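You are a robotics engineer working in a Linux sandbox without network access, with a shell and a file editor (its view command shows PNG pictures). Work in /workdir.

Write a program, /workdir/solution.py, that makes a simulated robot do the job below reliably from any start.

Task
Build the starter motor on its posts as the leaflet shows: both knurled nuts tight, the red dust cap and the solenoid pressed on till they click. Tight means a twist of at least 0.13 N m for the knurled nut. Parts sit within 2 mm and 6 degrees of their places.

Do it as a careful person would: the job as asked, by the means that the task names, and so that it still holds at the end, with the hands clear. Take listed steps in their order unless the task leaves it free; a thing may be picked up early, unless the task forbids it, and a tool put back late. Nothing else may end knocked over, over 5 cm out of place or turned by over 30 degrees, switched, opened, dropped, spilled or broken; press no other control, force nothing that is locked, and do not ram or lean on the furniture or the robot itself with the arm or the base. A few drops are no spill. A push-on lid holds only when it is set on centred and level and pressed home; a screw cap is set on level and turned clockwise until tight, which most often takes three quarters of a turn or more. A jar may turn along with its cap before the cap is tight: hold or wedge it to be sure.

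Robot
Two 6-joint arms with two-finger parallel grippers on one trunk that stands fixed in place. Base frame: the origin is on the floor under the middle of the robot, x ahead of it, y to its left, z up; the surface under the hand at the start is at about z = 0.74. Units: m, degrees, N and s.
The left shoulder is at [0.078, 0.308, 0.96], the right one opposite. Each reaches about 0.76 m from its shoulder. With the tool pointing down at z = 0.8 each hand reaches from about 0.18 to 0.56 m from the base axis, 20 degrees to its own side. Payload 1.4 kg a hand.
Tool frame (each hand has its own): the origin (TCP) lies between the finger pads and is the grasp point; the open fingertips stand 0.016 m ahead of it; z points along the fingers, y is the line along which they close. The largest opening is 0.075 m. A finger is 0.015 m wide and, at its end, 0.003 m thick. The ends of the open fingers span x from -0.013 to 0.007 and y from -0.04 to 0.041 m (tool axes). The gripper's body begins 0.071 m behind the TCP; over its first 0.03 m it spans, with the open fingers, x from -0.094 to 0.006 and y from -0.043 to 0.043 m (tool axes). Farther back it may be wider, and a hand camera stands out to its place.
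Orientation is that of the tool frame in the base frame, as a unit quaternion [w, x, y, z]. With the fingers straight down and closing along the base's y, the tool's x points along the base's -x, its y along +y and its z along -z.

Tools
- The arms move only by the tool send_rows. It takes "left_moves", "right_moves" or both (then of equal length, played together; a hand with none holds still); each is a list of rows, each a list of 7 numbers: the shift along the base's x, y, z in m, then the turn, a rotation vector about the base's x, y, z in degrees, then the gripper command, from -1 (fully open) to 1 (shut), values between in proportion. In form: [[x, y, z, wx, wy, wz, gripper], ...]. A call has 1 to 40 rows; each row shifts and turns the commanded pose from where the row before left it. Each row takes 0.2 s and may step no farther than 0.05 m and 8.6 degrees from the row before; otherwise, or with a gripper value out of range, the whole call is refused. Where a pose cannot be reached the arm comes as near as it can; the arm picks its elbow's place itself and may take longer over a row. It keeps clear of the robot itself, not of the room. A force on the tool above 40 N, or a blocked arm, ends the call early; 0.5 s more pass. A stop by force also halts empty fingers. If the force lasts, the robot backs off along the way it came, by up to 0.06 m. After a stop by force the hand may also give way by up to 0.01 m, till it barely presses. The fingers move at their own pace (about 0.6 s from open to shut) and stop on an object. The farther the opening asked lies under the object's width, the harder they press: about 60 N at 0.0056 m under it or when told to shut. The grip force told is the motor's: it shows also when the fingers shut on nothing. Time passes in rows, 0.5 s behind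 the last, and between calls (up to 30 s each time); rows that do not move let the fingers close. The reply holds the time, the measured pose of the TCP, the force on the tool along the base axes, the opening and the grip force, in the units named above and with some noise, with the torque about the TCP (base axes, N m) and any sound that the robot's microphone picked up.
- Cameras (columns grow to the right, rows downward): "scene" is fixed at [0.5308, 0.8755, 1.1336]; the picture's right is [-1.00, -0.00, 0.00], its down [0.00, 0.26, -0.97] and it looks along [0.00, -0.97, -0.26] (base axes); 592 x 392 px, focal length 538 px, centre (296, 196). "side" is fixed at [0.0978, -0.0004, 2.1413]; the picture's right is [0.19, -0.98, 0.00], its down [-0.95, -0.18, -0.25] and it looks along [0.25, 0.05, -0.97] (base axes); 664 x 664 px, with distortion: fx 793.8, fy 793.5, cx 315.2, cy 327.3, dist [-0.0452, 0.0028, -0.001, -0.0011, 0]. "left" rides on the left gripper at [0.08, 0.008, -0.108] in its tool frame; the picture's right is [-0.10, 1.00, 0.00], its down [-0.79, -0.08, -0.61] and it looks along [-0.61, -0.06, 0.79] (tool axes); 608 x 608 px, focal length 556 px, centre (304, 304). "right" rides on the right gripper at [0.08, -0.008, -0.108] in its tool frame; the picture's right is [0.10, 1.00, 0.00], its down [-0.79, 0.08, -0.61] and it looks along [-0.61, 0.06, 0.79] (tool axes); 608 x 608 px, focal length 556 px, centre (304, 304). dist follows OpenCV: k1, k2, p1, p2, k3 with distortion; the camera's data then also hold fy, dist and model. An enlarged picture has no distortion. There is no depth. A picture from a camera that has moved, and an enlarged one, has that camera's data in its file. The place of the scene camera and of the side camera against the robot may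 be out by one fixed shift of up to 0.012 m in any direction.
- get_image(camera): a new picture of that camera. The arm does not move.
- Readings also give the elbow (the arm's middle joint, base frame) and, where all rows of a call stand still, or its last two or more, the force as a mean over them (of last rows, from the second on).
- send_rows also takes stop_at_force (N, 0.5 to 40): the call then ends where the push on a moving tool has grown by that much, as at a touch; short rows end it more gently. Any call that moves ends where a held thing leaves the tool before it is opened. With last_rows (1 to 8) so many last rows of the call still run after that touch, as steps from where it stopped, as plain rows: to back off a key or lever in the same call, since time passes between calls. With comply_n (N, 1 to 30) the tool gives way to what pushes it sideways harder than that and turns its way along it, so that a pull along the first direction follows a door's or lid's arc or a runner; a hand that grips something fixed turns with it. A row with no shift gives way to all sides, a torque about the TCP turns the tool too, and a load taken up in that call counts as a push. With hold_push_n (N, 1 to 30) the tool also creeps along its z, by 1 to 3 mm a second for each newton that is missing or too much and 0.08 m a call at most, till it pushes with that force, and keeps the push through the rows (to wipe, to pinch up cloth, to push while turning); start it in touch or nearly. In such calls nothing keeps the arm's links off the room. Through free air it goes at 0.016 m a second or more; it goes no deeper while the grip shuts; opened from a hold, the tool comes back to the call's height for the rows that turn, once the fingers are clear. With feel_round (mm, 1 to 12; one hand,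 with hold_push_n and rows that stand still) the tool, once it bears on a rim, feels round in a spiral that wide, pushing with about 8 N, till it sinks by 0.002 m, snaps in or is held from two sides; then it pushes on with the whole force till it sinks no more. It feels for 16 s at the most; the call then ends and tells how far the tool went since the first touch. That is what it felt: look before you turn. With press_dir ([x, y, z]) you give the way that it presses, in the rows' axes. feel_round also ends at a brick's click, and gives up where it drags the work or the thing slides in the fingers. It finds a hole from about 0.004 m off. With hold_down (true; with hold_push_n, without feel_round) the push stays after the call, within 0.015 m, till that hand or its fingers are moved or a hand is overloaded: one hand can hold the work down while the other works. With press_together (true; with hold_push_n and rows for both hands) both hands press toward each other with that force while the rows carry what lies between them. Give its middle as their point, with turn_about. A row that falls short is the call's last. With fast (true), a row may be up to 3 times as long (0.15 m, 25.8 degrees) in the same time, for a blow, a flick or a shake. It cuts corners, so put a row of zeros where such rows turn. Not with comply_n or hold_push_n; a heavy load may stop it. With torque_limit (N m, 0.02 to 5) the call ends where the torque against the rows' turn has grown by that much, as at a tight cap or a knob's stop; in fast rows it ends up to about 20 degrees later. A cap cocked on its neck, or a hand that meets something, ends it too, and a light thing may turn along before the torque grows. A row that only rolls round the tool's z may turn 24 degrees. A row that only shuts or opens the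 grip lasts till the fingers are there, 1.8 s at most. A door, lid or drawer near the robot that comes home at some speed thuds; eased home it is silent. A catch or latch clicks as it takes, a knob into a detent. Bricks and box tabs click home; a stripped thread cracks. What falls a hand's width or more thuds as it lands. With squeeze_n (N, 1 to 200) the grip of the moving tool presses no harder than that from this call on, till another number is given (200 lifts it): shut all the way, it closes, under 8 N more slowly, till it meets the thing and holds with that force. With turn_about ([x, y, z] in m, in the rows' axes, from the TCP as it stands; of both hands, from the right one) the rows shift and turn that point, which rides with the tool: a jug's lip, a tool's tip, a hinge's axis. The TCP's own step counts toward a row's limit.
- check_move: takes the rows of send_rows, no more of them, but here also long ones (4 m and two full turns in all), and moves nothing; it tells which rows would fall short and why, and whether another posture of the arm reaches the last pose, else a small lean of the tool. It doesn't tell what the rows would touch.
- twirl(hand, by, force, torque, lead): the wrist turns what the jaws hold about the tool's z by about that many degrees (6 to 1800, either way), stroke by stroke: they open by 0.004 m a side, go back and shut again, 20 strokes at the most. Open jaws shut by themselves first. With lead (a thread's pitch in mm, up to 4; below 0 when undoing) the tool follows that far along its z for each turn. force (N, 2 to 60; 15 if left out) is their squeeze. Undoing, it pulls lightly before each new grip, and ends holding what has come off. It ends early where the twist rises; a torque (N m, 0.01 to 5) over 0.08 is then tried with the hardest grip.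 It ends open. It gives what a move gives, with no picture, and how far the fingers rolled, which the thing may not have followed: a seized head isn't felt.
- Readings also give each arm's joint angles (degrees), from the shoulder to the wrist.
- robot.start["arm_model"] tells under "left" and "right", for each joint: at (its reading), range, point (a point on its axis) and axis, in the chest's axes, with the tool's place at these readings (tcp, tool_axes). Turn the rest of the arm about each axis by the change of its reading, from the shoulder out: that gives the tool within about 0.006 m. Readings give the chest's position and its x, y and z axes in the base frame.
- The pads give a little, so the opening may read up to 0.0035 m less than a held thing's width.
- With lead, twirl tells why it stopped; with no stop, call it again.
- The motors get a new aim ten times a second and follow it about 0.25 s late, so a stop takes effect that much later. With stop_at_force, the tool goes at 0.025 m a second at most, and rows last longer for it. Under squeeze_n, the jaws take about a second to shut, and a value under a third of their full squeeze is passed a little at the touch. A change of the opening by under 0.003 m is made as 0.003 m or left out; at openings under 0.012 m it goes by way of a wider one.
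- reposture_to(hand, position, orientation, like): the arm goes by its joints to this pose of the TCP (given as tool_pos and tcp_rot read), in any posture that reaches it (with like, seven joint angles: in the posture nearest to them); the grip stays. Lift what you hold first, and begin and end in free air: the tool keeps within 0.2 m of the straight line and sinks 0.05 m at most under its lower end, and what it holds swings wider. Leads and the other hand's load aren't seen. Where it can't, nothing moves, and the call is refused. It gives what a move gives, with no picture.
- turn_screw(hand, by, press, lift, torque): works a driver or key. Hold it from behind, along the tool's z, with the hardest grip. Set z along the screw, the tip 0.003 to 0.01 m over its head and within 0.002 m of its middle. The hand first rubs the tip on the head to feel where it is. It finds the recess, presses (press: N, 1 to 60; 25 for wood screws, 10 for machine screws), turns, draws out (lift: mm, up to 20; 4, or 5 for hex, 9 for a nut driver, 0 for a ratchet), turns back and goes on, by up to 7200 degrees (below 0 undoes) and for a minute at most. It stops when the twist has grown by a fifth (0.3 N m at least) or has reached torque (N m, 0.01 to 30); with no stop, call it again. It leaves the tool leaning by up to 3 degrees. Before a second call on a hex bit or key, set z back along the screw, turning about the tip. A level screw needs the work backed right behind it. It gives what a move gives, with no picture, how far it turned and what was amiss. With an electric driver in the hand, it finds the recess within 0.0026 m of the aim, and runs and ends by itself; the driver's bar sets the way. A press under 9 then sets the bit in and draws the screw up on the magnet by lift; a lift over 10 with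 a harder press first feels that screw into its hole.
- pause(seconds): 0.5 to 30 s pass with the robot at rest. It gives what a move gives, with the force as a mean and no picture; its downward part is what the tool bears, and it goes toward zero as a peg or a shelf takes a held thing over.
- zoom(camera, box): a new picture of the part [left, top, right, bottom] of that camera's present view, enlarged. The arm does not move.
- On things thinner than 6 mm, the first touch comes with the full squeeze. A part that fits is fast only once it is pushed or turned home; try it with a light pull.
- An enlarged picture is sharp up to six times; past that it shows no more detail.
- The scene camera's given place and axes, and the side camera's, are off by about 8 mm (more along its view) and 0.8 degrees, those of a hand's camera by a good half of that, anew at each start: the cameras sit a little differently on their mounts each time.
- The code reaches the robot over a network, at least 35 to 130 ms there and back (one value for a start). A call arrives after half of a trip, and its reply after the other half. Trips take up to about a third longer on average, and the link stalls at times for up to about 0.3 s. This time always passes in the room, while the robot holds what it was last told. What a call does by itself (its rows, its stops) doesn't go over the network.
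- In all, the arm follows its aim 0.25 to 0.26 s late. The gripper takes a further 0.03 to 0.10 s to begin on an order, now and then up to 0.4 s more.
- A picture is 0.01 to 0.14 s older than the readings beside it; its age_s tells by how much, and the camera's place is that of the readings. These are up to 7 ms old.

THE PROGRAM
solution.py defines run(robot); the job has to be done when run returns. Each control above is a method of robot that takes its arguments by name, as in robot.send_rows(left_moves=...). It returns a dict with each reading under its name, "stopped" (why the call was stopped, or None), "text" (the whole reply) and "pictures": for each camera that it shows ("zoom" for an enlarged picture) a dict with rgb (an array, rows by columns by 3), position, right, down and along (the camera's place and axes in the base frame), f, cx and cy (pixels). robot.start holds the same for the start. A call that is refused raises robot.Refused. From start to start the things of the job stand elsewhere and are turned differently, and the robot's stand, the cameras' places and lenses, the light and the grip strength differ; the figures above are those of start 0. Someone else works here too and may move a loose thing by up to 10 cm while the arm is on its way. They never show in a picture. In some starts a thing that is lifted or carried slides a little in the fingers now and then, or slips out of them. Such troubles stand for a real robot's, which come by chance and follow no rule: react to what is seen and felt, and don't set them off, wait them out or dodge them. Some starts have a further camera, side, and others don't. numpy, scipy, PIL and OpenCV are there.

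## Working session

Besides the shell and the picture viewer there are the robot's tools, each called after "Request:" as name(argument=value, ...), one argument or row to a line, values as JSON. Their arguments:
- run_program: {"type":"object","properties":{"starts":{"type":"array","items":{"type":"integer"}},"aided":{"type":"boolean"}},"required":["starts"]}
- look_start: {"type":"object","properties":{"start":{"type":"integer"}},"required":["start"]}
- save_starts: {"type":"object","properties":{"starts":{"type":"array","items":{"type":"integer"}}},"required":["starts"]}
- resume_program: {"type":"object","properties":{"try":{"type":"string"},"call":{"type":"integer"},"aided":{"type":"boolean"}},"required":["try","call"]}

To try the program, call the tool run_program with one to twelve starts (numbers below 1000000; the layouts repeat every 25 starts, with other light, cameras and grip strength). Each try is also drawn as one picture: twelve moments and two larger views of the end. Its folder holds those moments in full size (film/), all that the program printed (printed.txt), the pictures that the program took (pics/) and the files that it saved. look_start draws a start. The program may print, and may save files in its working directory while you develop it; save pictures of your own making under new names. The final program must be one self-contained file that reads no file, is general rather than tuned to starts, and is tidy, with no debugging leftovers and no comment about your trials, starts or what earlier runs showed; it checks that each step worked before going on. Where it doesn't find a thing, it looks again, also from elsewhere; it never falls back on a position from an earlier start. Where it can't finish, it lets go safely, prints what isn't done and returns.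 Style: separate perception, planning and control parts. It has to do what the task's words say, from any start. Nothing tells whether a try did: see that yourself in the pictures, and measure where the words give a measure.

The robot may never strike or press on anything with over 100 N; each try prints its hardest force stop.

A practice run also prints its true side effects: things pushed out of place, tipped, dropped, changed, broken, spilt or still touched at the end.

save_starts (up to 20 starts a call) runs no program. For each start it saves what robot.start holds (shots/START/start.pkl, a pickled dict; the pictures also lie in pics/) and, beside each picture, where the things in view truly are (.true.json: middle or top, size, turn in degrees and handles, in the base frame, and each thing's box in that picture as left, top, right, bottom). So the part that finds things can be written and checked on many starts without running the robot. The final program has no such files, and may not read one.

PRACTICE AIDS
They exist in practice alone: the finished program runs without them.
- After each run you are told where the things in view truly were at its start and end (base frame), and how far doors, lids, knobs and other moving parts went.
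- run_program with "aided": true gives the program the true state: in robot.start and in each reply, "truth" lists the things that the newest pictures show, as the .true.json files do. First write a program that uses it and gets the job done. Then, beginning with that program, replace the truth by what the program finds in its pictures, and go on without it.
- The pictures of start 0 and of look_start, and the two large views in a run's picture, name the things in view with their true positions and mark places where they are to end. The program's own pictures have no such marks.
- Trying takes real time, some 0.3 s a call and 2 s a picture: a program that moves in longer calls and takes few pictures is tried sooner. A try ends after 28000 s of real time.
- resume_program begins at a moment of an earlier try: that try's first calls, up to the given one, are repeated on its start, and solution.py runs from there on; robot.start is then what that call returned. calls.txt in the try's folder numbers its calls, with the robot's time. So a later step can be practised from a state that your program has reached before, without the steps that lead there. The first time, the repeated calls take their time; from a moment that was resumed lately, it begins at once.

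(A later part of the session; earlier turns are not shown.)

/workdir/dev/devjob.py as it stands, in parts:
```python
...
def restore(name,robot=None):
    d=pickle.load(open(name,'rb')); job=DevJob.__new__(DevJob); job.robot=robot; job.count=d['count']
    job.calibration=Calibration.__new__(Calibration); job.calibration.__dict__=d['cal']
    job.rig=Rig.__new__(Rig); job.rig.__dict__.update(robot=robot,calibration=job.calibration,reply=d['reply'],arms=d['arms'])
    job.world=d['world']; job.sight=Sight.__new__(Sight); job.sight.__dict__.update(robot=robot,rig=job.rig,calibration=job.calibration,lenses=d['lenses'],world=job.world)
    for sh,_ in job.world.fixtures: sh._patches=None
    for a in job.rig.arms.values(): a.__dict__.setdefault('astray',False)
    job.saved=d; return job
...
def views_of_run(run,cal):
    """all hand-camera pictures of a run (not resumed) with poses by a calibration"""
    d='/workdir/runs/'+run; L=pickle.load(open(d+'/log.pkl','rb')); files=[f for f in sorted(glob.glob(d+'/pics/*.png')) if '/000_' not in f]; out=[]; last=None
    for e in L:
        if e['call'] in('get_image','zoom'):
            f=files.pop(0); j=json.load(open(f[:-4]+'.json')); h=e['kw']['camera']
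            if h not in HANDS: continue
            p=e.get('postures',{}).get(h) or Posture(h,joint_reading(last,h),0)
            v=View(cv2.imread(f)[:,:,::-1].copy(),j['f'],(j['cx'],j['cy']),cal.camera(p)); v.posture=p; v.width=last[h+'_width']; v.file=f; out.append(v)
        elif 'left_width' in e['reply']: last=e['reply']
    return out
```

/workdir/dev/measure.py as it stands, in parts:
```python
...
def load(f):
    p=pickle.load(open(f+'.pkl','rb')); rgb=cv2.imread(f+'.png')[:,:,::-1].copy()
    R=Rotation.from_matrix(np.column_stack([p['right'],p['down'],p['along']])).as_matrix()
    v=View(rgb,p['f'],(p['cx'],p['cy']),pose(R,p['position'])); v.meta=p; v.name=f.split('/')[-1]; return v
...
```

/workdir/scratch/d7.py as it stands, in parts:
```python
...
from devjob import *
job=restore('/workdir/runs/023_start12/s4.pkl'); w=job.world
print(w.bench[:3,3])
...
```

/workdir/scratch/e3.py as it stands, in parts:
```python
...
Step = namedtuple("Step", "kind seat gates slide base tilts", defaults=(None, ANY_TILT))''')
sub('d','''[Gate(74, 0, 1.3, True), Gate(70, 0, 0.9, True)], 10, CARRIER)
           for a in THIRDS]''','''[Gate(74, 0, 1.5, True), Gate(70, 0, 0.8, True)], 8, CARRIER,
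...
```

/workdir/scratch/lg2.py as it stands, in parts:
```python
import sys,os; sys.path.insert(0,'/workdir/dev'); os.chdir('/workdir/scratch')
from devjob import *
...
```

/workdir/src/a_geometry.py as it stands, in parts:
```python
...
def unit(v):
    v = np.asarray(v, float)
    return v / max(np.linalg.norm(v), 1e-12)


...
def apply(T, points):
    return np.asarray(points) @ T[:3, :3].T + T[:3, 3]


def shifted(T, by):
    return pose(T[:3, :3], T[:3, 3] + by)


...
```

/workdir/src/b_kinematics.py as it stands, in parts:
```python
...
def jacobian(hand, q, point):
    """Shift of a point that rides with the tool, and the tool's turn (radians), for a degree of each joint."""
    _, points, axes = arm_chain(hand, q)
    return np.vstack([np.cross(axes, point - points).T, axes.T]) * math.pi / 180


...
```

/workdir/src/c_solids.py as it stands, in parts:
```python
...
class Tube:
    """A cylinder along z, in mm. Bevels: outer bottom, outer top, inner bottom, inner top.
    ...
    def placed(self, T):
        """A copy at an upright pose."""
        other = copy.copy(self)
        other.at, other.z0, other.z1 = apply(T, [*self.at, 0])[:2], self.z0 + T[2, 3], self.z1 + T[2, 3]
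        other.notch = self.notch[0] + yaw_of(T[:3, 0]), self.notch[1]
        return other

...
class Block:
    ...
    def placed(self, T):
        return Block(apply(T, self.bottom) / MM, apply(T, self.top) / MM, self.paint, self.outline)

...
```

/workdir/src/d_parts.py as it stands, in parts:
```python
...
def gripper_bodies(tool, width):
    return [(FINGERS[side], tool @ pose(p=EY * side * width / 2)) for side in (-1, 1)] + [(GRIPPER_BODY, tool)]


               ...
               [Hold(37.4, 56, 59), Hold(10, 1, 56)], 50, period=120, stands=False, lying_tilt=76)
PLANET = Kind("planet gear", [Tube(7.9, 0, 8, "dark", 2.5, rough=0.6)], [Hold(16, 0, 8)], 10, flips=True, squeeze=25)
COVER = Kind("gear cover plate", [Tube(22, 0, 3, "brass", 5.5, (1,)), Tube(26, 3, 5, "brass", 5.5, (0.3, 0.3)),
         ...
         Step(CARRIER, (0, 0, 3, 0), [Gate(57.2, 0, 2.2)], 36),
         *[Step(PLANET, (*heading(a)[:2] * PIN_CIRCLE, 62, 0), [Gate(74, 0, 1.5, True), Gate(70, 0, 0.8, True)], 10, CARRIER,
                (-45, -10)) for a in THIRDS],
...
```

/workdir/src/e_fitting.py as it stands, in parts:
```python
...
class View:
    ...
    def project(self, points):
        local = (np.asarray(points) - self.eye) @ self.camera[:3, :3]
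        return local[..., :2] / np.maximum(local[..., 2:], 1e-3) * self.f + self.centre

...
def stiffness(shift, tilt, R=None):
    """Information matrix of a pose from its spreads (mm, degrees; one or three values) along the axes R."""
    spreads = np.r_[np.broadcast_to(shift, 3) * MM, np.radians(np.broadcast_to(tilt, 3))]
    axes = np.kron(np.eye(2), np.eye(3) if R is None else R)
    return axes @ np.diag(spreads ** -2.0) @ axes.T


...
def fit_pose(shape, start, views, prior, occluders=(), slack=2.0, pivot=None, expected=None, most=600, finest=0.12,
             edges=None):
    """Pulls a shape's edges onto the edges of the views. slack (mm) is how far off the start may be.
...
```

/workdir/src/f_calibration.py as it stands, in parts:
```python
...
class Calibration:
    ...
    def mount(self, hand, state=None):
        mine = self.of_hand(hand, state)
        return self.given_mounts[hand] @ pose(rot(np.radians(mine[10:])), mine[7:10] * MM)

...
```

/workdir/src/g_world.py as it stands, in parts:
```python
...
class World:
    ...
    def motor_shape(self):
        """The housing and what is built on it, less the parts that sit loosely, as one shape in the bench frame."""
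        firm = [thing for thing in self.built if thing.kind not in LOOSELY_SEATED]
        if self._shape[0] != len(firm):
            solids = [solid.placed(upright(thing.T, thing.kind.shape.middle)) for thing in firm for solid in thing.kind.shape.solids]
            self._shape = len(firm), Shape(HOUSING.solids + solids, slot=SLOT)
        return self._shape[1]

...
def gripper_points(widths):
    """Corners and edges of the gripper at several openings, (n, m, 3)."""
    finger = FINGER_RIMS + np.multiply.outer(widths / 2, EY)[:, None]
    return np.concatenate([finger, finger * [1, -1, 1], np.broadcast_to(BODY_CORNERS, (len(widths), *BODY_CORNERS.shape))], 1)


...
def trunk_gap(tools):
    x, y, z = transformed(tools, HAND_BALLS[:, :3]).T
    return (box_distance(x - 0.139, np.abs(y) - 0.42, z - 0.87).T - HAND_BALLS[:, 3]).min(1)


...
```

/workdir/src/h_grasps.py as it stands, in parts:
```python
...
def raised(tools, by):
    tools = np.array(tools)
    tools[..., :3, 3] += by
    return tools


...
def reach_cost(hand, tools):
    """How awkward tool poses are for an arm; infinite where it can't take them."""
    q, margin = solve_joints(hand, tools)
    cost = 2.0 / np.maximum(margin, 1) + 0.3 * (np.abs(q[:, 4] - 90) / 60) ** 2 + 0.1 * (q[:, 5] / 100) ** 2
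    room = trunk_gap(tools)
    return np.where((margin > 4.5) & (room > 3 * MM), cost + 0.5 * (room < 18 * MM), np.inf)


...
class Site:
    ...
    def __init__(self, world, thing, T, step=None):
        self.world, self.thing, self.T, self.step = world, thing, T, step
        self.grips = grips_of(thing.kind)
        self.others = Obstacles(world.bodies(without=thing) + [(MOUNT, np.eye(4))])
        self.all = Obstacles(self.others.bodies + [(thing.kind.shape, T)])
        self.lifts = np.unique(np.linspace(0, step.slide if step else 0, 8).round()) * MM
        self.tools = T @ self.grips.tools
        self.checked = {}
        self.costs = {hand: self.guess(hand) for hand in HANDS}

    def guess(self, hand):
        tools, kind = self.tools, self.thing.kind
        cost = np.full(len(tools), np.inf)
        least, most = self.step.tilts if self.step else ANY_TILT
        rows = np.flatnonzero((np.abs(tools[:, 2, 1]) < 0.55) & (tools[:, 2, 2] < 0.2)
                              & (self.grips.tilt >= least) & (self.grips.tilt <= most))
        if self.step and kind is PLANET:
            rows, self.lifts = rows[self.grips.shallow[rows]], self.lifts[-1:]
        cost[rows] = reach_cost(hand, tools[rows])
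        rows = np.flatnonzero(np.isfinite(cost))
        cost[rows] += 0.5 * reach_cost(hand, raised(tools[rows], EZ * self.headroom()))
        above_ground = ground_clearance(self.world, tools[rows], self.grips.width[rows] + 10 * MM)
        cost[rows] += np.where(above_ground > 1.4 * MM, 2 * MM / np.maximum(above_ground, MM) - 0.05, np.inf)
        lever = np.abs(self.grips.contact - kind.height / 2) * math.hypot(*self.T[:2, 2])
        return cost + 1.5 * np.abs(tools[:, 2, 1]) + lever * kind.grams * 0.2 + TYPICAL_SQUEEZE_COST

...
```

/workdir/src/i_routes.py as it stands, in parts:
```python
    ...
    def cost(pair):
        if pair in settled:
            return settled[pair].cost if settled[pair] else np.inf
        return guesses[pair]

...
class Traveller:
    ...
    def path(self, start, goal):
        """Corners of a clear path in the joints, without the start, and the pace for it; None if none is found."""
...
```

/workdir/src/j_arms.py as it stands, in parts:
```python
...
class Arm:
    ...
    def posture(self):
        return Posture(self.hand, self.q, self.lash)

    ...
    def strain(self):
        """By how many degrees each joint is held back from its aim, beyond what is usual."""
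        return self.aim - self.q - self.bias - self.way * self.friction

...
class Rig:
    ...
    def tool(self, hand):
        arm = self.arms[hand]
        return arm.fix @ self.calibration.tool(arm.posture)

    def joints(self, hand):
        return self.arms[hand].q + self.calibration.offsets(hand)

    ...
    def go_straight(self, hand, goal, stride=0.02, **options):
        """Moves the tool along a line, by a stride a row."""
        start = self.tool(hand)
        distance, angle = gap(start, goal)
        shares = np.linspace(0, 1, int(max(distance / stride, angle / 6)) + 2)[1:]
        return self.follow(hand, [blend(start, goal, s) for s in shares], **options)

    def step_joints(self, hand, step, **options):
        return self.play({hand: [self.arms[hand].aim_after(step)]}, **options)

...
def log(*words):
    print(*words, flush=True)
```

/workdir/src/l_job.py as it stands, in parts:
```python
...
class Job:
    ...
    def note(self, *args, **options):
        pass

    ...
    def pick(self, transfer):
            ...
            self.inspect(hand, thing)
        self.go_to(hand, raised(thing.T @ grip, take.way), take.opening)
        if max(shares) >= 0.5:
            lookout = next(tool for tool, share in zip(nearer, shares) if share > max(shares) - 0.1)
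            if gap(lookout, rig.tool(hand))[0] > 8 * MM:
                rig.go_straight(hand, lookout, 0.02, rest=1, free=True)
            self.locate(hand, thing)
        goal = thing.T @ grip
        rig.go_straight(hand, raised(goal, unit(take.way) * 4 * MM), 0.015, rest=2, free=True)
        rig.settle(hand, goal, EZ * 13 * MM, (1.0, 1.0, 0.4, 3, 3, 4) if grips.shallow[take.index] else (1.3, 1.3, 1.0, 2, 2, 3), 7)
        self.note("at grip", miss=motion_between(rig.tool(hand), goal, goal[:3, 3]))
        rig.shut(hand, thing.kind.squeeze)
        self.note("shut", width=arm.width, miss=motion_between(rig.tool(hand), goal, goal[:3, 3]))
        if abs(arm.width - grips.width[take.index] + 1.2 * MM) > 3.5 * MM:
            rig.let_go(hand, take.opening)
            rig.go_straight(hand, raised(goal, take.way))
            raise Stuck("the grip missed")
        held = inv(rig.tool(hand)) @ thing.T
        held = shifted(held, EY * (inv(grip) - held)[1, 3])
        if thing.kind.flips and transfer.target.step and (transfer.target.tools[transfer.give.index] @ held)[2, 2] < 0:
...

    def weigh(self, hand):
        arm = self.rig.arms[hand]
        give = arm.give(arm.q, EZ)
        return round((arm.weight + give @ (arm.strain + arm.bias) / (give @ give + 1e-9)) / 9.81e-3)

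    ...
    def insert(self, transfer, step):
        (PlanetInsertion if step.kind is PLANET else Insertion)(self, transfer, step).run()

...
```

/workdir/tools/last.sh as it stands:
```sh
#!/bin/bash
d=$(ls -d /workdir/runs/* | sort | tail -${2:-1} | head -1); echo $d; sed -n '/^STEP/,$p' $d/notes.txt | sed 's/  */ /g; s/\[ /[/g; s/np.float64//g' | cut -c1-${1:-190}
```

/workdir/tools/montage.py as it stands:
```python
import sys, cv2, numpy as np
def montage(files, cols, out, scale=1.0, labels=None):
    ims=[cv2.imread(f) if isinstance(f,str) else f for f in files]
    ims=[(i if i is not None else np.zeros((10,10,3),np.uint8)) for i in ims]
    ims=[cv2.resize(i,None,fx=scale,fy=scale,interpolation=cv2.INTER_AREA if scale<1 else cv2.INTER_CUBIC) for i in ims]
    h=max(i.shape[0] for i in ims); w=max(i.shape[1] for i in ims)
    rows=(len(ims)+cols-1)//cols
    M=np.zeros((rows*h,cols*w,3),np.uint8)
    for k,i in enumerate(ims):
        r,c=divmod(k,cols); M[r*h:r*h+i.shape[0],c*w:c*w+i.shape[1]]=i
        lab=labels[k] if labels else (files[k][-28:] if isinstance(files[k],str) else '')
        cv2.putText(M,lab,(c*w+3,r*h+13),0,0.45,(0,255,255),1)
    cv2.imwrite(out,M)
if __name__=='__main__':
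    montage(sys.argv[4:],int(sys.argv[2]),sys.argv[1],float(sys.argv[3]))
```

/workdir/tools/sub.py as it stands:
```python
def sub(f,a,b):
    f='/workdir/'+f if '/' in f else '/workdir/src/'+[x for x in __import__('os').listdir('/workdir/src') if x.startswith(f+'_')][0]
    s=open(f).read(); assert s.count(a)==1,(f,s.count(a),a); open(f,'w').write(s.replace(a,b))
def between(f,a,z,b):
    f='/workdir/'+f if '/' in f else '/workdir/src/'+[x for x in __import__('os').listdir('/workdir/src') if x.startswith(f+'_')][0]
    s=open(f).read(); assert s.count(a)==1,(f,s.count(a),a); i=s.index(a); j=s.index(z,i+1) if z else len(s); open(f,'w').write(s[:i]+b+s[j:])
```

View /workdir/scratch/m.png

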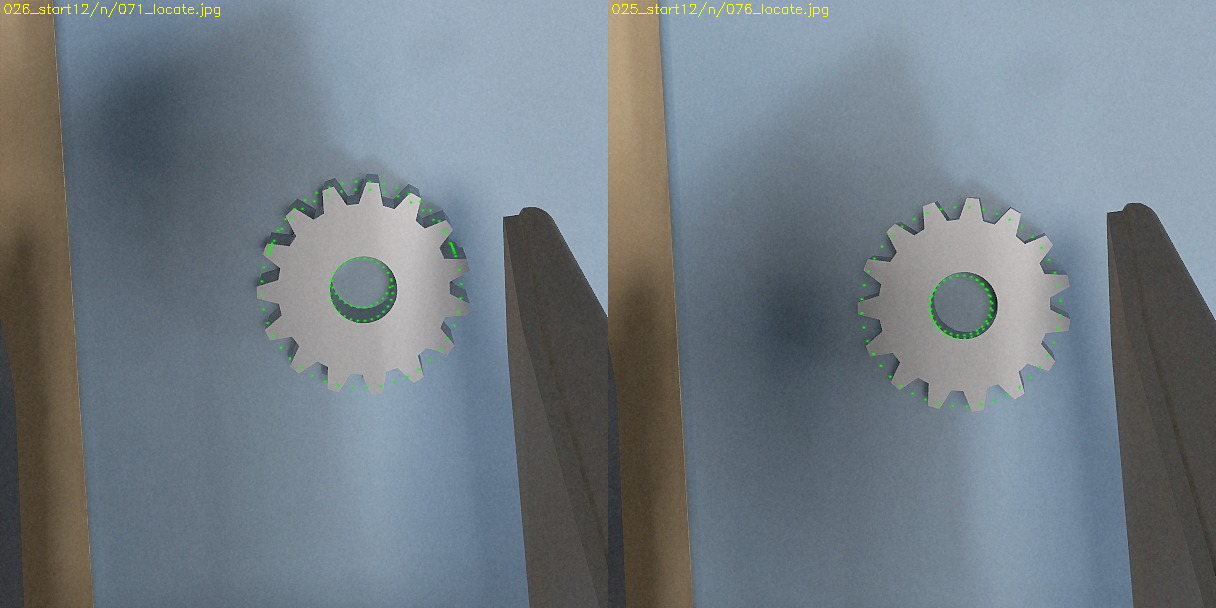

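```bash
cd /workdir && cat > scratch/p1.py <<'EOF'
import sys,os; sys.path.insert(0,'/workdir/dev'); os.chdir('/workdir/scratch')
from devjob import *
job=restore('/workdir/runs/023_start12/s7.pkl'); w=job.world
V=views_of_run('023_start12',job.calibration); L=pickle.load(open('/workdir/runs/023_start12/log.pkl','rb')); ns=[e['n'] for e in L if e['call'] in('zoom','get_image')]
v=V[ns.index(319 if 319 in ns else 318)-1]; print(v.file,v.posture.hand)
w.built=w.built[:3]; w._shape=(-1,None); sh=w.motor_shape()
f=fit_pose(sh,w.bench,[v],stiffness(5,1),gripper_bodies(job.calibration.tool(v.posture),v.width),2.5,most=1500); print(f.score)
xs=np.arange(-27,27,.05); X,Y=np.meshgrid(xs,-xs); px=v.project(apply(f.T,np.dstack([X,Y,0*X+70])*MM)).astype(np.float32)-.5
im=cv2.remap(v.rgb[:,:,::-1].copy(),px[...,0],px[...,1],cv2.INTER_CUBIC); im=(255*(im/255)**.6).astype(np.uint8)
for k in range(-25,26,5): cv2.line(im,(int((k+27)*20),0),(int((k+27)*20),1080),(0,255,255),1); cv2.line(im,(0,int((k+27)*20)),(1080,int((k+27)*20)),(0,255,255),1)
cv2.imwrite('m.png',im)
EOF
python3 scratch/p1.py
```

```text
/workdir/runs/023_start12/pics/352_zoom.png right
0.7259084382325272
```

View /workdir/scratch/m.png

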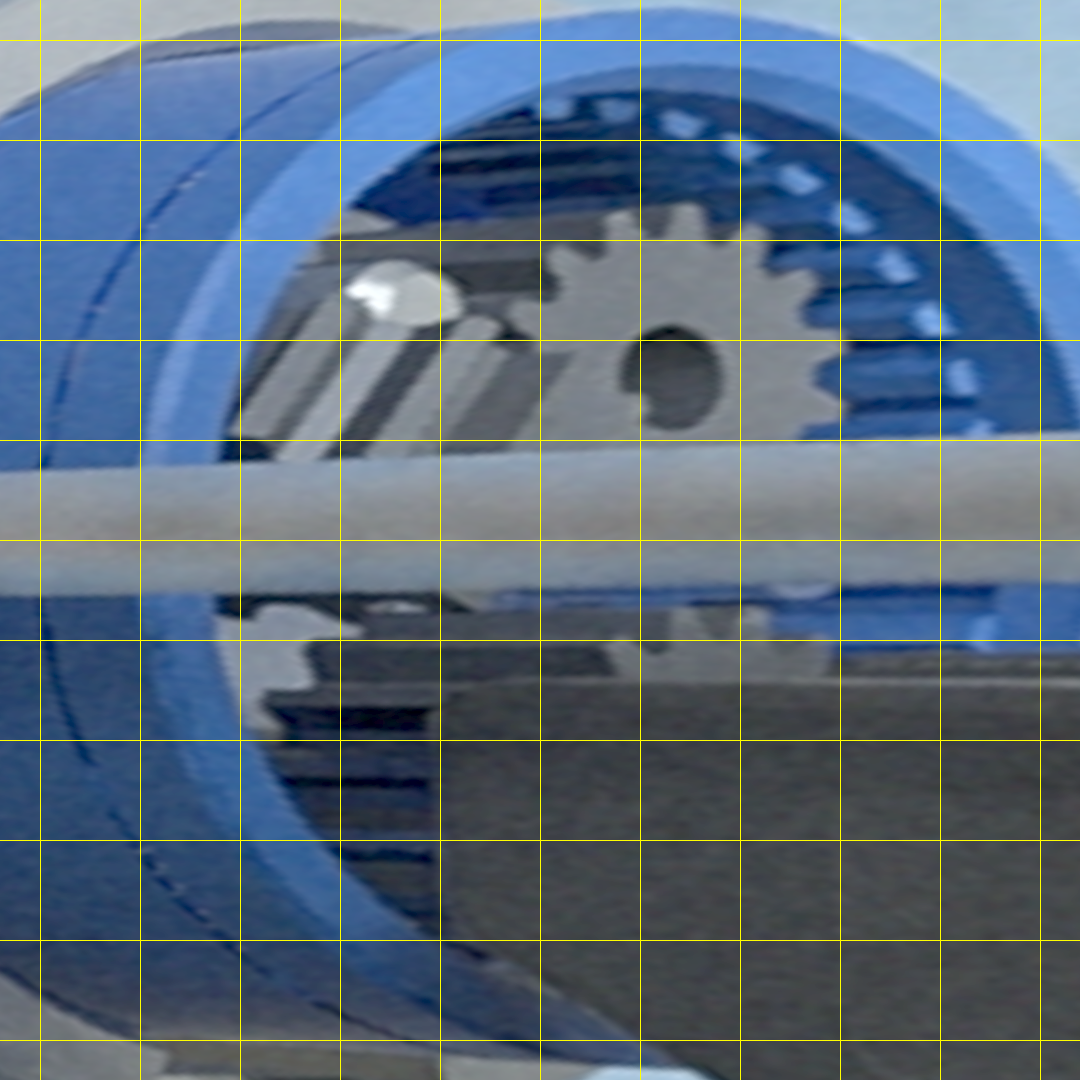

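```bash
cd /workdir && cat > scratch/e6.py <<'EOF'
import sys; sys.path.insert(0,'tools')
from sub import *
sub('d','Tube(7.9, 0, 8, "dark", 2.5, rough=0.6)','Tube(8.5, 0, 8, "dark", 2.68, rough=0.4)')
sub('d','Gate(70, 0, 0.8, True)','Gate(70, 0, 0.9, True)')
sub('h','''    room = trunk_gap(tools)
''','''    cost += (np.maximum(55 - q[:, 2], 0) / 16) ** 2
    room = trunk_gap(tools)
''')
sub('h','''        if self.step and kind is PLANET:
            rows, self.lifts = rows[self.grips.shallow[rows]], self.lifts[-1:]
        cost[rows] = reach_cost(hand, tools[rows])
''','''        if self.step and kind is PLANET:
            rows = rows[self.grips.shallow[rows]]
        elif abs(self.T[2, 2]) < 0.99:
            rows = rows[~self.grips.shallow[rows]]
        cost[rows] = reach_cost(hand, tools[rows]) * (1 + self.grips.shallow[rows])
''')
sub('h','''        self.tools = T @ self.grips.tools
''','''        if thing.kind is PLANET:
            self.lifts = self.lifts[-1:] if step else [-5 * MM * (abs(T[2, 2]) > 0.99)]
        self.tools = T @ self.grips.tools
''')
sub('l','''        rig.go_straight(hand, raised(goal, unit(take.way) * 4 * MM), 0.015, rest=2, free=True)
''','''        rig.go_straight(hand, raised(goal, unit(take.way) * 4 * MM), 0.015, rest=2, free=True)
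        if grips.shallow[take.index]:
            self.feel_ground(hand, goal, thing.middle - EZ * thing.kind.height / 2)
''')
sub('l','''    def weigh(self, hand):''','''    def feel_ground(self, hand, goal, spot):
        """Sets the open fingertips lightly on the ground round a spot, to learn how high the hand truly is."""
        rig, arm = self.rig, self.rig.arms[hand]

        def over_ground(tool):
            return apply(tool, gripper_points(np.array([arm.width]))[0])[:, 2].min() - spot[2]

        sink = jacobian(hand, rig.joints(hand), spot)[2, 1]
        rig.go_straight(hand, raised(goal, -EZ * (over_ground(goal) + 3 * MM)), 0.006, rest=1)
        for _ in range(4):
            before = over_ground(rig.tool(hand))
            rig.step_joints(hand, SHOULDER_JOINT * 3 * MM / -sink, rest=1)
            error = over_ground(rig.tool(hand))
            self.note("touch", before=before / MM, error=error / MM, strain=arm.strain)
            if before - error < 0.7 * MM and arm.strain[1] > 0.25:
                break
        sight = spot - apply(rig.tool(hand), self.calibration.mount(hand)[:3, 3])
        arm.fix = shifted(arm.fix, sight / -sight[2] * np.clip(error + 0.2 * MM, -3.5 * MM, 3.5 * MM))
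        rig.go_straight(hand, goal, 0.006, rest=2, free=True)

    def weigh(self, hand):''')
EOF
python3 scratch/e6.py
```

```text
(no output)
```

Request:
resume_program(
  try="023_start12",
  call=143,
)

```text
start 12: the program ran to its end; ended at 591 s after 292 calls; force stops 0; side effects: none; picture: runs/027_start12/film.png
truly, at the start (base frame, m): pinion drive middle [0.624, 0.023, 0.761], turned -26.0 degrees; shift fork middle [0.6, 0.102, 0.76], turned 170.0 degrees; ring gear middle [0.332, 0.312, 0.762], turned 48.0 degrees; planet carrier middle [0.458, -0.085, 0.785], turned -14.0 degrees; planet gear middle [0.65, -0.07, 0.744], turned -172.0 degrees; planet gear middle [0.577, 0.041, 0.756], turned 63.0 degrees; planet gear middle [0.276, -0.086, 0.744], turned 23.0 degrees; gear cover plate middle [0.637, 0.171, 0.746], turned -16.0 degrees; starter armature middle [0.29, 0.138, 0.791], turned 11.0 degrees; field frame middle [0.552, 0.268, 0.792], turned -90.0 degrees; brush plate middle [0.395, 0.151, 0.759], turned -155.0 degrees; end bracket middle [0.438, 0.314, 0.764], turned -174.0 degrees; solenoid plunger middle [0.304, -0.274, 0.762], turned -178.0 degrees; return spring middle [0.563, -0.14, 0.763], turned -96.0 degrees; knurled nut middle [0.508, -0.102, 0.758], turned -40.0 degrees; knurled nut middle [0.276, -0.179, 0.746], turned 28.0 degrees
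truly, at the end (base frame, m): shift fork middle [0.426, 0.027, 0.807], turned -90.0 degrees; ring gear middle [0.427, 0.055, 0.817], turned -165.0 degrees; planet carrier middle [0.427, 0.055, 0.79], turned 29.0 degrees; planet gear middle [0.42, 0.043, 0.819], turned 96.0 degrees; gear cover plate middle [0.426, 0.055, 0.83], turned -104.0 degrees; starter armature middle [0.426, 0.055, 0.866], turned 31.0 degrees; field frame middle [0.427, 0.055, 0.856], turned -97.0 degrees; brush plate middle [0.395, 0.151, 0.759], turned -155.0 degrees; end bracket middle [0.438, 0.314, 0.764], turned -174.0 degrees; solenoid plunger middle [0.304, -0.274, 0.762], turned -178.0 degrees; return spring middle [0.563, -0.14, 0.763], turned -96.0 degrees; knurled nut middle [0.508, -0.102, 0.758], turned -40.0 degrees; knurled nut middle [0.276, -0.179, 0.746], turned 28.0 degrees; dust cap middle [0.286, 0.037, 0.746], turned 22.0 degrees; starter solenoid coil middle [0.631, -0.192, 0.761], turned 67.0 degrees; starter nose housing middle [0.427, 0.03, 0.839], turned -90.0 degrees
```

```bash
cd /workdir && tools/last.sh 170 | grep -v "^ *[0-9]* [0-9.]* \(out\|base\)" | head -150
```

```text
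/workdir/runs/027_start12
STEP 4 call 143 real 0 in calls 0
== planet gear left cost 6.2 tilt -30 lift 0.01 direct t 228.8
 71 239.4 locate score [0.65] n [100] moved [-4.78 -0.69 0.06 2.74 -0. -0.08]
 72 243.1 touch before 0.3996794181020391 error -1.6149311291200341 strain [-0.06 0.2 0.5 -0.05 -0.02 0.1 ]
 73 244.1 touch before -1.6149311291200341 error -1.7065322590383847 strain [-0.01 0.4 0.23 0.38 0.39 0.11]
 74 252.9 at grip miss [-1.15 0.62 -1.67 0.25 0.15 -0.51]
 75 254.9 shut width 0.0138 miss [0.9 -0.27 -0.18 0.18 -0.33 -0.45]
 76 255.9 lifted miss [2.87 -0.79 5.77 -0.27 -0.89 0.08] grams 86
 78 260.0 above grams 17
 80 265.8 load score [0.63 0.75] n [85 74] anchors [0.79 0.74] moved [-0.08 -0.31 0.43 -1.14 0. 0.03] sd [0.19 0.22 0.23 1.49 1.18 2.17]
 81 265.8 miss miss [-0.42 -0.71 -8.49 1.16 0.74 -0.24] foot [1.35 0.39 85.49]
 82 268.6 settled done True foot [1.48 -0.03 76.73]
 84 268.6 load score [0.53 0.69] n [84 74] anchors [0.77 0.74] moved [0.01 -0.03 0. -0.38 0.06 0.03] sd [0.18 0.21 0.23 1.28 0.8 1.12]
 85 268.6 miss miss [-0.26 0.11 0.95 1.5 0.63 0.17] foot [1.18 -0.42 76.05]
 86 270.0 swing foot [0.23 0.08 72.46] strain [-0.09 0.07 -0.24 0.35 -0.1 0.12]
 88 270.0 load score [0.58 0.72] n [84 74] anchors [0.77 0.74] moved [-0.03 0.05 -0.21 0.13 0.12 0.06] sd [0.17 0.21 0.23 1.27 0.78 1.12]
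 89 270.0 miss miss [0.4 -0.06 -0.56 1.25 0.14 0.1 ] foot [0.38 -0.19 73.02]
 90 271.5 swing foot [-0.33 -0.12 70.17] strain [-0.08 0.27 -0.25 0.46 -0.01 0.15]
 91 272.5 swing foot [-0.39 -0.1 70.08] strain [-0.09 0.46 -0.27 0.46 -0.04 0.16]
 92 272.5 tips tips 5.136012870963831
 94 272.5 load score [0.55 0.67] n [84 74] anchors [0.78 0.74] moved [0.07 -0.05 0.14 -0.39 -0.14 -0.07] sd [0.18 0.23 0.24 1.31 0.78 1.12]
 95 276.8 after score [0.54 0.61] n [103 93] moved [-0.65 -0.04 0.09 -0.29 0.15 -0.13]
STEP 5 call 181 real 66 in calls 60
== planet gear right cost 2.1 tilt 50 lift -0.005 stage t 276.8
 96 283.7 locate score [0.86] n [103] moved [-1.73 1.94 0.15 -0.23 0.53 -0. ]
 97 292.2 at grip miss [1.13 0.83 1.88 -0.26 -0.67 -0.87]
 98 294.1 shut width 0.0138 miss [1.27 0.12 1.8 -0.24 -0.65 -1. ]
 99 295.1 lifted miss [0.58 0.11 9.53 0.06 -0.18 -0. ] grams -19
== planet gear left cost 3.3 tilt -15 lift 0.01 direct t 309.7
101 318.7 locate score [0.73] n [112] moved [-0.46 2.88 0.03 0.8 1.18 -0.03]
102 322.3 touch before -0.45116933396416314 error -0.5741692730227843 strain [-0.22 0.61 0.21 -0.65 -0.06 -0.07]
103 326.6 at grip miss [0.45 -0.22 0.21 0.19 -0.02 0.01]
104 328.6 shut width 0.0145 miss [0.74 -0.22 0.37 0.19 -0.02 -0.02]
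105 329.5 lifted miss [-0.21 -0.1 0.11 -0.05 0.16 -0.03] grams 15
107 333.9 above grams 38
109 339.2 load score [0.63 0.75] n [83 34] anchors [0.78 0.72] moved [0.07 0.45 -0.14 -0.47 0.2 0.04] sd [0.27 0.27 0.36 1.87 1.4 2.35]
110 339.2 miss miss [0.22 -0.61 -9.47 0.77 0.52 -0.04] foot [0.73 0.22 86.47]
111 341.8 settled done True foot [1.18 -0.39 77.54]
113 341.8 load score [0.61 0.54] n [83 36] anchors [0.77 0.71] moved [-0.01 -0.01 -0. -0.08 0.04 0.01] sd [0.23 0.25 0.33 1.43 0.83 1.18]
114 341.8 miss miss [-0.56 -0.23 -0.72 0.77 0.16 0.2 ] foot [1.5 -0.17 77.72]
115 343.4 swing foot [0.32 0.39 73.77] strain [-0.14 0.25 -0.32 0.1 -0.06 0.12]
116 344.3 swing foot [-0.67 0.4 72.54] strain [-0.2 0.22 -0.3 -0.02 -0.06 0.12]
118 344.3 load score [0.62 0.71] n [83 39] anchors [0.77 0.72] moved [0. -0.02 0.02 0.19 -0.1 -0.01] sd [0.22 0.24 0.33 1.39 0.81 1.18]
119 344.3 miss miss [1.36 -0.73 -0.02 0.34 -0.45 0.47] foot [-0.54 0.4 72.56]
120 346.8 settled done True foot [0.79 -0.54 73.74]
122 346.8 load score [0.65 0.62] n [83 38] anchors [0.77 0.71] moved [-0.02 -0.05 0.04 -0.23 0.07 0. ] sd [0.22 0.23 0.33 1.36 0.78 1.18]
123 346.8 miss miss [0.4 0.16 -0.46 0.86 -0.1 0.84] foot [0.42 -0.49 73. ]
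124 348.2 swing foot [0.79 -0.15 71.19] strain [0.03 0.54 -0.37 0.17 -0.07 0.11]
125 348.2 tips tips 4.969384141436186
127 348.2 load score [0.64 0.7 ] n [83 39] anchors [0.77 0.71] moved [0.01 0.08 -0.11 0.17 -0.07 0.01] sd [0.22 0.25 0.33 1.46 0.82 1.18]
129 349.7 load score [0.65 0.71] n [82 37] anchors [0.77 0.7 ] moved [0.02 -0.04 0.08 -0.11 -0.12 -0.02] sd [0.28 0.25 0.35 1.61 1.41 2.34]
130 349.7 miss miss [0.52 -1.26 0.51 0.33 -0.05 0.24] foot [0.31 0.93 72.04]
131 355.5 settled done True foot [0.41 -0.23 71.7 ]
133 355.5 load score [0.65 0.64] n [82 34] anchors [0.78 0.71] moved [-0.02 -0.01 -0.08 -0.23 0.06 0.01] sd [0.22 0.25 0.38 1.42 0.8 1.18]
134 355.5 miss miss [0.55 0.02 1.12 0.33 0.11 -0.07] foot [0.26 -0.35 71.42]
135 356.9 swing foot [-0.3 -0.13 69.36] strain [0.03 0.19 0.06 0.1 0.1 0.2 ]
136 357.9 swing foot [-0.3 -0.13 69.36] strain [0.03 0.31 0.06 0.1 0.1 0.2 ]
137 359.3 swing foot [-0.79 -0.51 68.6 ] strain [-0.08 0.09 0.44 -0.32 0.14 0.11]
138 361.5 after score [0.67 0.72] n [102 49] moved [-0.19 -0.04 0.16 0.03 0.07 0.02]
STEP 6 call 251 real 174 in calls 161
== planet gear left cost 2.4 tilt 10 lift -0.005 stage t 361.5
139 374.1 locate score [0.71] n [103] moved [-6.86 1.25 0.19 0.02 0.18 0.11]
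140 377.6 at grip miss [0.4 -1.12 0.82 0.06 0.09 0.14]
141 379.6 shut width 0.0138 miss [0.41 -0.99 -0.69 -0.13 -0.03 0.09]
142 380.6 lifted miss [-0.24 -0.2 1.65 -0.12 -0.06 -0.02] grams 131
== planet gear left cost 3.3 tilt -15 lift 0.01 direct t 391.9
144 394.0 locate score [0.73] n [112] moved [-0.62 0.97 0.04 0.98 1.16 -0.01]
145 397.8 touch before -0.5800948247225435 error -0.7199686142487227 strain [-0.04 0.86 -0.08 -0.19 -0.15 -0.13]
146 400.9 at grip miss [-0.63 -0.49 0.15 -0.07 -0.03 0.34]
147 402.9 shut width 0.0138 miss [-0.35 -0.18 -0.06 0.02 -0.11 0.37]
148 403.9 lifted miss [-1.93 0.43 0.4 -0.06 0.03 -0.13] grams -10
150 409.0 above grams -2
152 415.9 load score [0.65 0.81] n [78 44] anchors [0.77 0.76] moved [-0.02 -0.04 -0.23 0.67 -0.26 0.03] sd [0.27 0.23 0.32 1.58 1.39 2.38]
153 415.9 miss miss [-3.35 -0.58 -7.59 -0.22 0.25 -0.39] foot [4.03 -0.16 84.59]
154 419.6 settled done True foot [0.94 -0.4 75.72]
156 419.6 load score [0.66 0.6 ] n [78 43] anchors [0.76 0.77] moved [0. 0.07 -0.09 0.22 -0.07 -0.01] sd [0.21 0.22 0.35 1.35 0.8 1.2 ]
157 419.6 miss miss [-0.65 -0.24 1.3 -0.54 -0.94 -0.76] foot [1.34 -0.46 75.7 ]
158 421.0 swing foot [0.56 0.55 69.98] strain [0.06 -0.34 0.3 -0.02 -0.07 -0.11]
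160 421.0 load score [0.64 0.67] n [78 26] anchors [0.75 0.78] moved [0.03 0.07 0.05 0.23 -0.1 0.02] sd [0.22 0.25 0.5 1.44 0.79 1.2 ]
161 421.0 miss miss [-0.42 -0.93 1.48 -1.19 -1.26 -0.85] foot [0.9 0.45 70.52]
162 426.5 settled done False foot [0.09 -0.97 72.19]
164 426.5 load score [0.63 0.63] n [78 29] anchors [0.75 0.76] moved [-0.04 -0.11 0.1 -0.41 0.1 -0.01] sd [0.21 0.24 0.41 1.38 0.78 1.2 ]
165 426.5 miss miss [0.77 -0.04 -0.1 0. -1.06 -2.04] foot [-0.3 -0.43 72.1 ]
166 429.2 settled done True foot [0.52 -0.88 72.28]
168 429.2 load score [0.68 0.53] n [78 32] anchors [0.75 0.77] moved [0.01 0.04 -0.01 0.03 -0.02 0.01] sd [0.22 0.24 0.43 1.37 0.79 1.2 ]
169 429.2 miss miss [-0.47 0.61 -0.56 0.14 -0.97 -1.39] foot [0.93 -1.1 72.56]
170 434.5 settled done False foot [1.33 -1.02 72.95]
171 435.5 swing foot [0.42 0.23 70.62] strain [0.3 0.54 -0.03 0.06 0.25 0.09]
172 435.5 tips tips 5.549231387862865
174 436.5 load score [0.57 0.7 ] n [78 45] anchors [0.75 0.77] moved [-0.01 -0.09 -0.26 -0.03 -0.1 0.05] sd [0.27 0.25 0.34 1.81 1.41 2.38]
175 436.5 miss miss [-1.89 -1.4 -0.38 -0.27 -0.01 -0.33] foot [2.38 0.89 72.38]
176 442.2 settled done False foot [1.49 -1.27 74.63]
178 442.2 load score [0.68 0.62] n [78 46] anchors [0.75 0.76] moved [-0.01 -0.01 0.07 -0.2 0.06 0. ] sd [0.21 0.23 0.33 1.31 0.79 1.2 ]
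179 442.2 miss miss [-0.86 1.1 -2.61 0.8 -0.36 0.79] foot [1.32 -1.59 74.61]
180 448.2 settled done False foot [0.78 0.3 70.88]
182 448.2 load score [0.65 0.66] n [78 27] anchors [0.75 0.76] moved [0.01 -0.01 0.1 -0.23 0.06 0.01] sd [0.23 0.24 0.49 1.33 0.81 1.2 ]
183 448.2 miss miss [0.14 -0.67 0.95 0.74 -0.24 0.23] foot [0.33 0.19 71.05]
184 449.6 swing foot [-0.66 1.15 70.06] strain [0.22 0.23 -0.1 -0.08 -0.07 0.12]
185 450.6 swing foot [-0.25 1. 69.65] strain [0.25 0.39 -0.14 0.08 -0.05 0.12]
186 451.6 swing foot [-0.44 0.83 69.05] strain [0.21 0.43 -0.12 0.09 -0.07 0.12]
187 452.6 swing foot [0. 0.72 68.77] strain [0.25 0.53 -0.12 0.21 -0.05 0.13]
188 454.9 after score [0.66 0.63] n [103 41] moved [-0.05 0.03 0.09 -0.39 -0. 0.01]
STEP 7 call 332 real 296 in calls 276
== gear cover plate left cost 2.1 tilt 50 lift 0.0 direct t 454.9
189 462.0 locate score [0.74] n [215] moved [-2.86 -1.61 -0.32 -0.69 0. -0.05]
190 465.7 at grip miss [0.39 0.62 -0.14 0.2 -0.02 0.29]
191 467.4 shut width 0.0186 miss [0.13 0.35 -0.35 0.12 0.03 0.23]
192 468.4 lifted miss [3.22 -0.3 6.24 -0.2 -1.03 0.09] grams 135
194 473.5 above grams 79
195 479.1 load score [0.79 0.77] n [353 262] anchors [0.8 0.75] moved [0.01 0.89 0.32 -0.1 0.15 0.09] sd [0.18 0.16 0.1 0.21 0.21 1.75]
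196 479.1 miss miss [-0.01 -4.07 -7.48 -0.06 0.58 -0.43] foot [0.98 3.71 84.48]
197 483.9 settled done True foot [1.3 -0.47 76.65]
198 483.9 load score [0.78 0.72] n [353 263] anchors [0.78 0.76] moved [0.01 -0. 0.02 0.11 0.1 0.04] sd [0.16 0.16 0.1 0.22 0.21 0.88]
199 483.9 miss miss [-0.51 -0.04 0.32 1. -0.12 -0.27] foot [1.43 -0.33 76.68]
200 485.3 swing foot [-1.15 -0.03 71.49] strain [0.05 0.08 -0.77 0.25 0.15 -0.12]
201 487.6 after score [0.83 0.81] n [299 287] moved [-0.79 -0.07 -0.26 0.02 0.15 -0.4 ]
STEP 8 call 356 real 335 in calls 312
== armature left cost 0.7 tilt 10 lift 0.0 direct t 487.6
202 503.3 locate score [0.71] n [393] moved [-4.98 1.15 -0.23 -0.3 -0.44 -0.06]
203 506.2 at grip miss [0.86 -0.3 0.76 -0.35 -0.29 0.06]
204 508.2 shut width 0.0419 miss [0.96 -0.39 0.96 -0.37 -0.34 0.05]
205 510.0 lifted miss [2.77 -2.13 3.41 -0.45 -0.54 0.01] grams 447
207 520.1 above grams 453
208 525.1 load score [0.69 0.75] n [377 198] anchors [0.76 0.69] moved [-0.9 -0.21 -0.94 0.06 1.03 0.05] sd [0.22 0.3 0.17 0.24 0.23 2.42]
209 525.1 miss miss [4.28 -3.4 1.6 -0.56 -1.83 -0.11] foot [-3.49 2.95 85.4 ]
210 527.9 settled done True foot [0.15 -0.04 85.41]
211 527.9 load score [0.71 0.77] n [377 204] anchors [0.74 0.7 ] moved [0. -0.04 -0.02 -0.02 0.01 -0.01] sd [0.21 0.27 0.17 0.21 0.22 1.22]
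212 527.9 miss miss [0.49 -0.57 1.57 0.13 -0.91 -0.59] foot [0.26 0.08 85.43]
213 529.3 swing foot [-1.74 0.43 80.35] strain [-0.11 0.38 -0.66 0.66 0.24 -0.08]
214 530.9 down foot [-1. 0.44 62.44] strain [-0.03 -0.4 0.89 -1.05 0.08 -0.36]
215 534.0 after score [0.68 0.56] n [352 257] moved [-0.52 0.09 -0.85 0.2 0.41 -0.06]
STEP 9 call 379 real 397 in calls 367
== field frame left cost 0.7 tilt 30 lift 0.0 direct t 534.0
216 538.6 locate score [0.88] n [430] moved [-3.12 -1.61 -0.98 -0.17 0.32 0.53]
217 545.4 at grip miss [-0.15 -0.55 -0.28 -0.23 -0.69 0.21]
218 547.1 shut width 0.0598 miss [-0.92 -0.92 -0.49 -0.31 -0.49 0.02]
219 548.1 lifted miss [3.07 -0.18 8.08 -0.04 -0.84 -0.02] grams 318
221 552.0 above grams 412
223 555.1 load score [0.44 0.44] n [392 164] anchors [0. 0.84] moved [-2.55 1.23 -3.14 0.46 0.23 0.15] sd [0.27 0.57 0.31 0.24 0.21 2.06]
224 555.1 miss miss [5.81 -5.22 1.18 -1.42 -1.48 -0.4 ] foot [-5.52 5.12 171.82]
225 558.9 settled done True foot [0.38 -0.93 173.45]
227 558.9 load score [0.81 0.7 ] n [401 163] anchors [0. 0.82] moved [0.06 0.03 -2.31 0.11 -0.1 0.06] sd [0.24 0.39 0.26 0.19 0.17 1.04]
228 558.9 miss miss [-0.22 0.74 1.86 -0.39 -0.1 -0.82] foot [0.43 -0.9 171.14]
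229 560.3 swing foot [-0. 0.44 163.28] strain [-0.08 -0.38 -0.13 0.02 -0.1 -0.07]
231 562.5 load score [0.82 0.83] n [401 218] anchors [0.91 0.7 ] moved [1.29 -0.53 0.27 -0.07 0.07 0.14] sd [0.16 0.18 0.18 0.15 0.13 1. ]
232 562.5 miss miss [2.03 -1.33 -1.68 -0.46 -0.74 -0.26] foot [-1.53 1. 116.68]
233 565.4 settled done True foot [-0.03 0.29 116.32]
235 565.4 load score [0.83 0.85] n [401 223] anchors [0.9 0.7] moved [-0.04 0.01 0.11 0.02 -0.02 0.01] sd [0.16 0.18 0.18 0.15 0.13 1.02]
236 565.4 miss miss [0.3 -0.5 -1.47 -0.11 -0.24 -0.15] foot [0.18 0.15 116.47]
```

```bash
cd /workdir
tools/last.sh 170 | grep -v "^ *[0-9]* [0-9.]* \(out\|base\)" | tail -n +151; tools/last.sh 170 | grep " base " | tail -12; cd runs/027_start12/n; python3 /workdir/tools/montage.py /workdir/scratch/m.png 1 0.85 188_after.jpg 215_after.jpg $(ls *after.jpg | tail -1)
```

```text
237 566.8 swing foot [-1.02 1.25 106.56] strain [-0.06 -0.05 -0.52 0.57 0.04 -0.22]
239 568.3 load score [0.81 0.77] n [359 203] anchors [0.8 0.77] moved [0.21 -0.12 -0.1 -0.03 -0.11 0.04] sd [0.15 0.17 0.15 0.14 0.12 1.01]
240 568.3 miss miss [2.46 -0.23 -1.06 -0.31 -0.47 0.03] foot [-1.69 -0.31 80.06]
241 574.3 settled done False foot [0.07 0.14 79.32]
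243 574.3 load score [0.8 0.78] n [356 196] anchors [0.82 0.74] moved [0.22 -0.12 -0.2 0.03 0.05 0.03] sd [0.15 0.17 0.15 0.14 0.13 1.01]
244 574.3 miss miss [1.02 -0.84 0.71 -0.85 0.15 1.7 ] foot [-0.25 0.28 78.29]
245 579.6 settled done False foot [0.11 -0.05 78.36]
247 579.6 load score [0.8 0.79] n [354 191] anchors [0.82 0.73] moved [-0.02 0.06 0.07 0.03 -0.03 -0.04] sd [0.15 0.17 0.15 0.14 0.13 1.01]
248 579.6 miss miss [0.81 -0.4 0.36 -0.71 0.22 1.46] foot [-0.05 -0.17 78.64]
249 581.0 swing foot [-1.15 0.47 73.14] strain [-0.16 0.1 -0.34 -0.55 0.06 -0.17]
250 582.4 down foot [-0.48 0.33 62.69] strain [-0.03 -0.18 0.12 -0.19 0.12 0.23]
251 585.0 after score [0.78 0.86] n [353 327] moved [-0.42 -0.14 -0.15 -0.08 0.02 -1.4 ]
STEP 10 call 432 real 522 in calls 488
== brush plate left cost 1.7 tilt 10 lift 0.0 direct t 585.0
252 590.5 locate score [0.4] n [497] moved [-4.64 0.3 -0.53 0.75 0.02 -4.79]
Traceback (most recent call last):
 File "/workdir/dev/devjob.py", line 74, in drive
 if i<last: job.build(STEPS[i])
 ~~~~~~~~~^^^^^^^^^^
 File "/workdir/src/l_job.py", line 385, in build
 self.pick(transfer)
 ~~~~~~~~~^^^^^^^^^^
 File "/workdir/src/l_job.py", line 296, in pick
 self.locate(hand, thing)
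 ~~~~~~~~~~~^^^^^^^^^^^^^
 File "/workdir/src/l_job.py", line 273, in locate
 raise Stuck("the part is not where it was")
l_job.Stuck: the part is not where it was

163 426.5 base score [0.77 0.64] n [215 13] at [-0.7 0.38 3.31 0.27 0.57 -0.92]
167 429.2 base score [0.77 0.61] n [206 26] at [-0.72 0.37 3.26 0.3 0.54 -1.06]
173 436.5 base score [0.77 0.52] n [207 31] at [-0.67 0.39 3.15 0.3 0.59 -1.66]
177 442.2 base score [0.75 0.54] n [193 60] at [-0.64 0.41 3.27 0.2 0.64 -1.31]
181 448.2 base score [0.74 0.63] n [221 13] at [-0.66 0.41 3.24 0.2 0.6 -1.56]
222 555.1 base score [0.22 0.69] n [6 325] at [-0.55 -0.13 61.38 -1.6 0.15 -0.07]
226 558.9 base score [0. 0.73] n [0 309] at [-0.62 -0.09 61.51 -1.51 0.2 -0.29]
230 562.5 base score [0. 0.58] n [0 79] at [-0.65 -0.11 61.55 -1.7 0.31 -0.32]
234 565.4 base score [0. 0.62] n [0 79] at [-0.66 -0.12 61.57 -1.81 0.14 -0.29]
238 568.3 base score [0.31 0. ] n [89 0] at [-0.66 -0.12 61.57 -1.81 0.14 -0.29]
242 574.3 base score [0.34 0. ] n [106 0] at [-0.66 -0.12 61.57 -1.81 0.14 -0.29]
246 579.6 base score [0.37 0. ] n [106 0] at [-0.66 -0.12 61.57 -1.81 0.14 -0.29]
```

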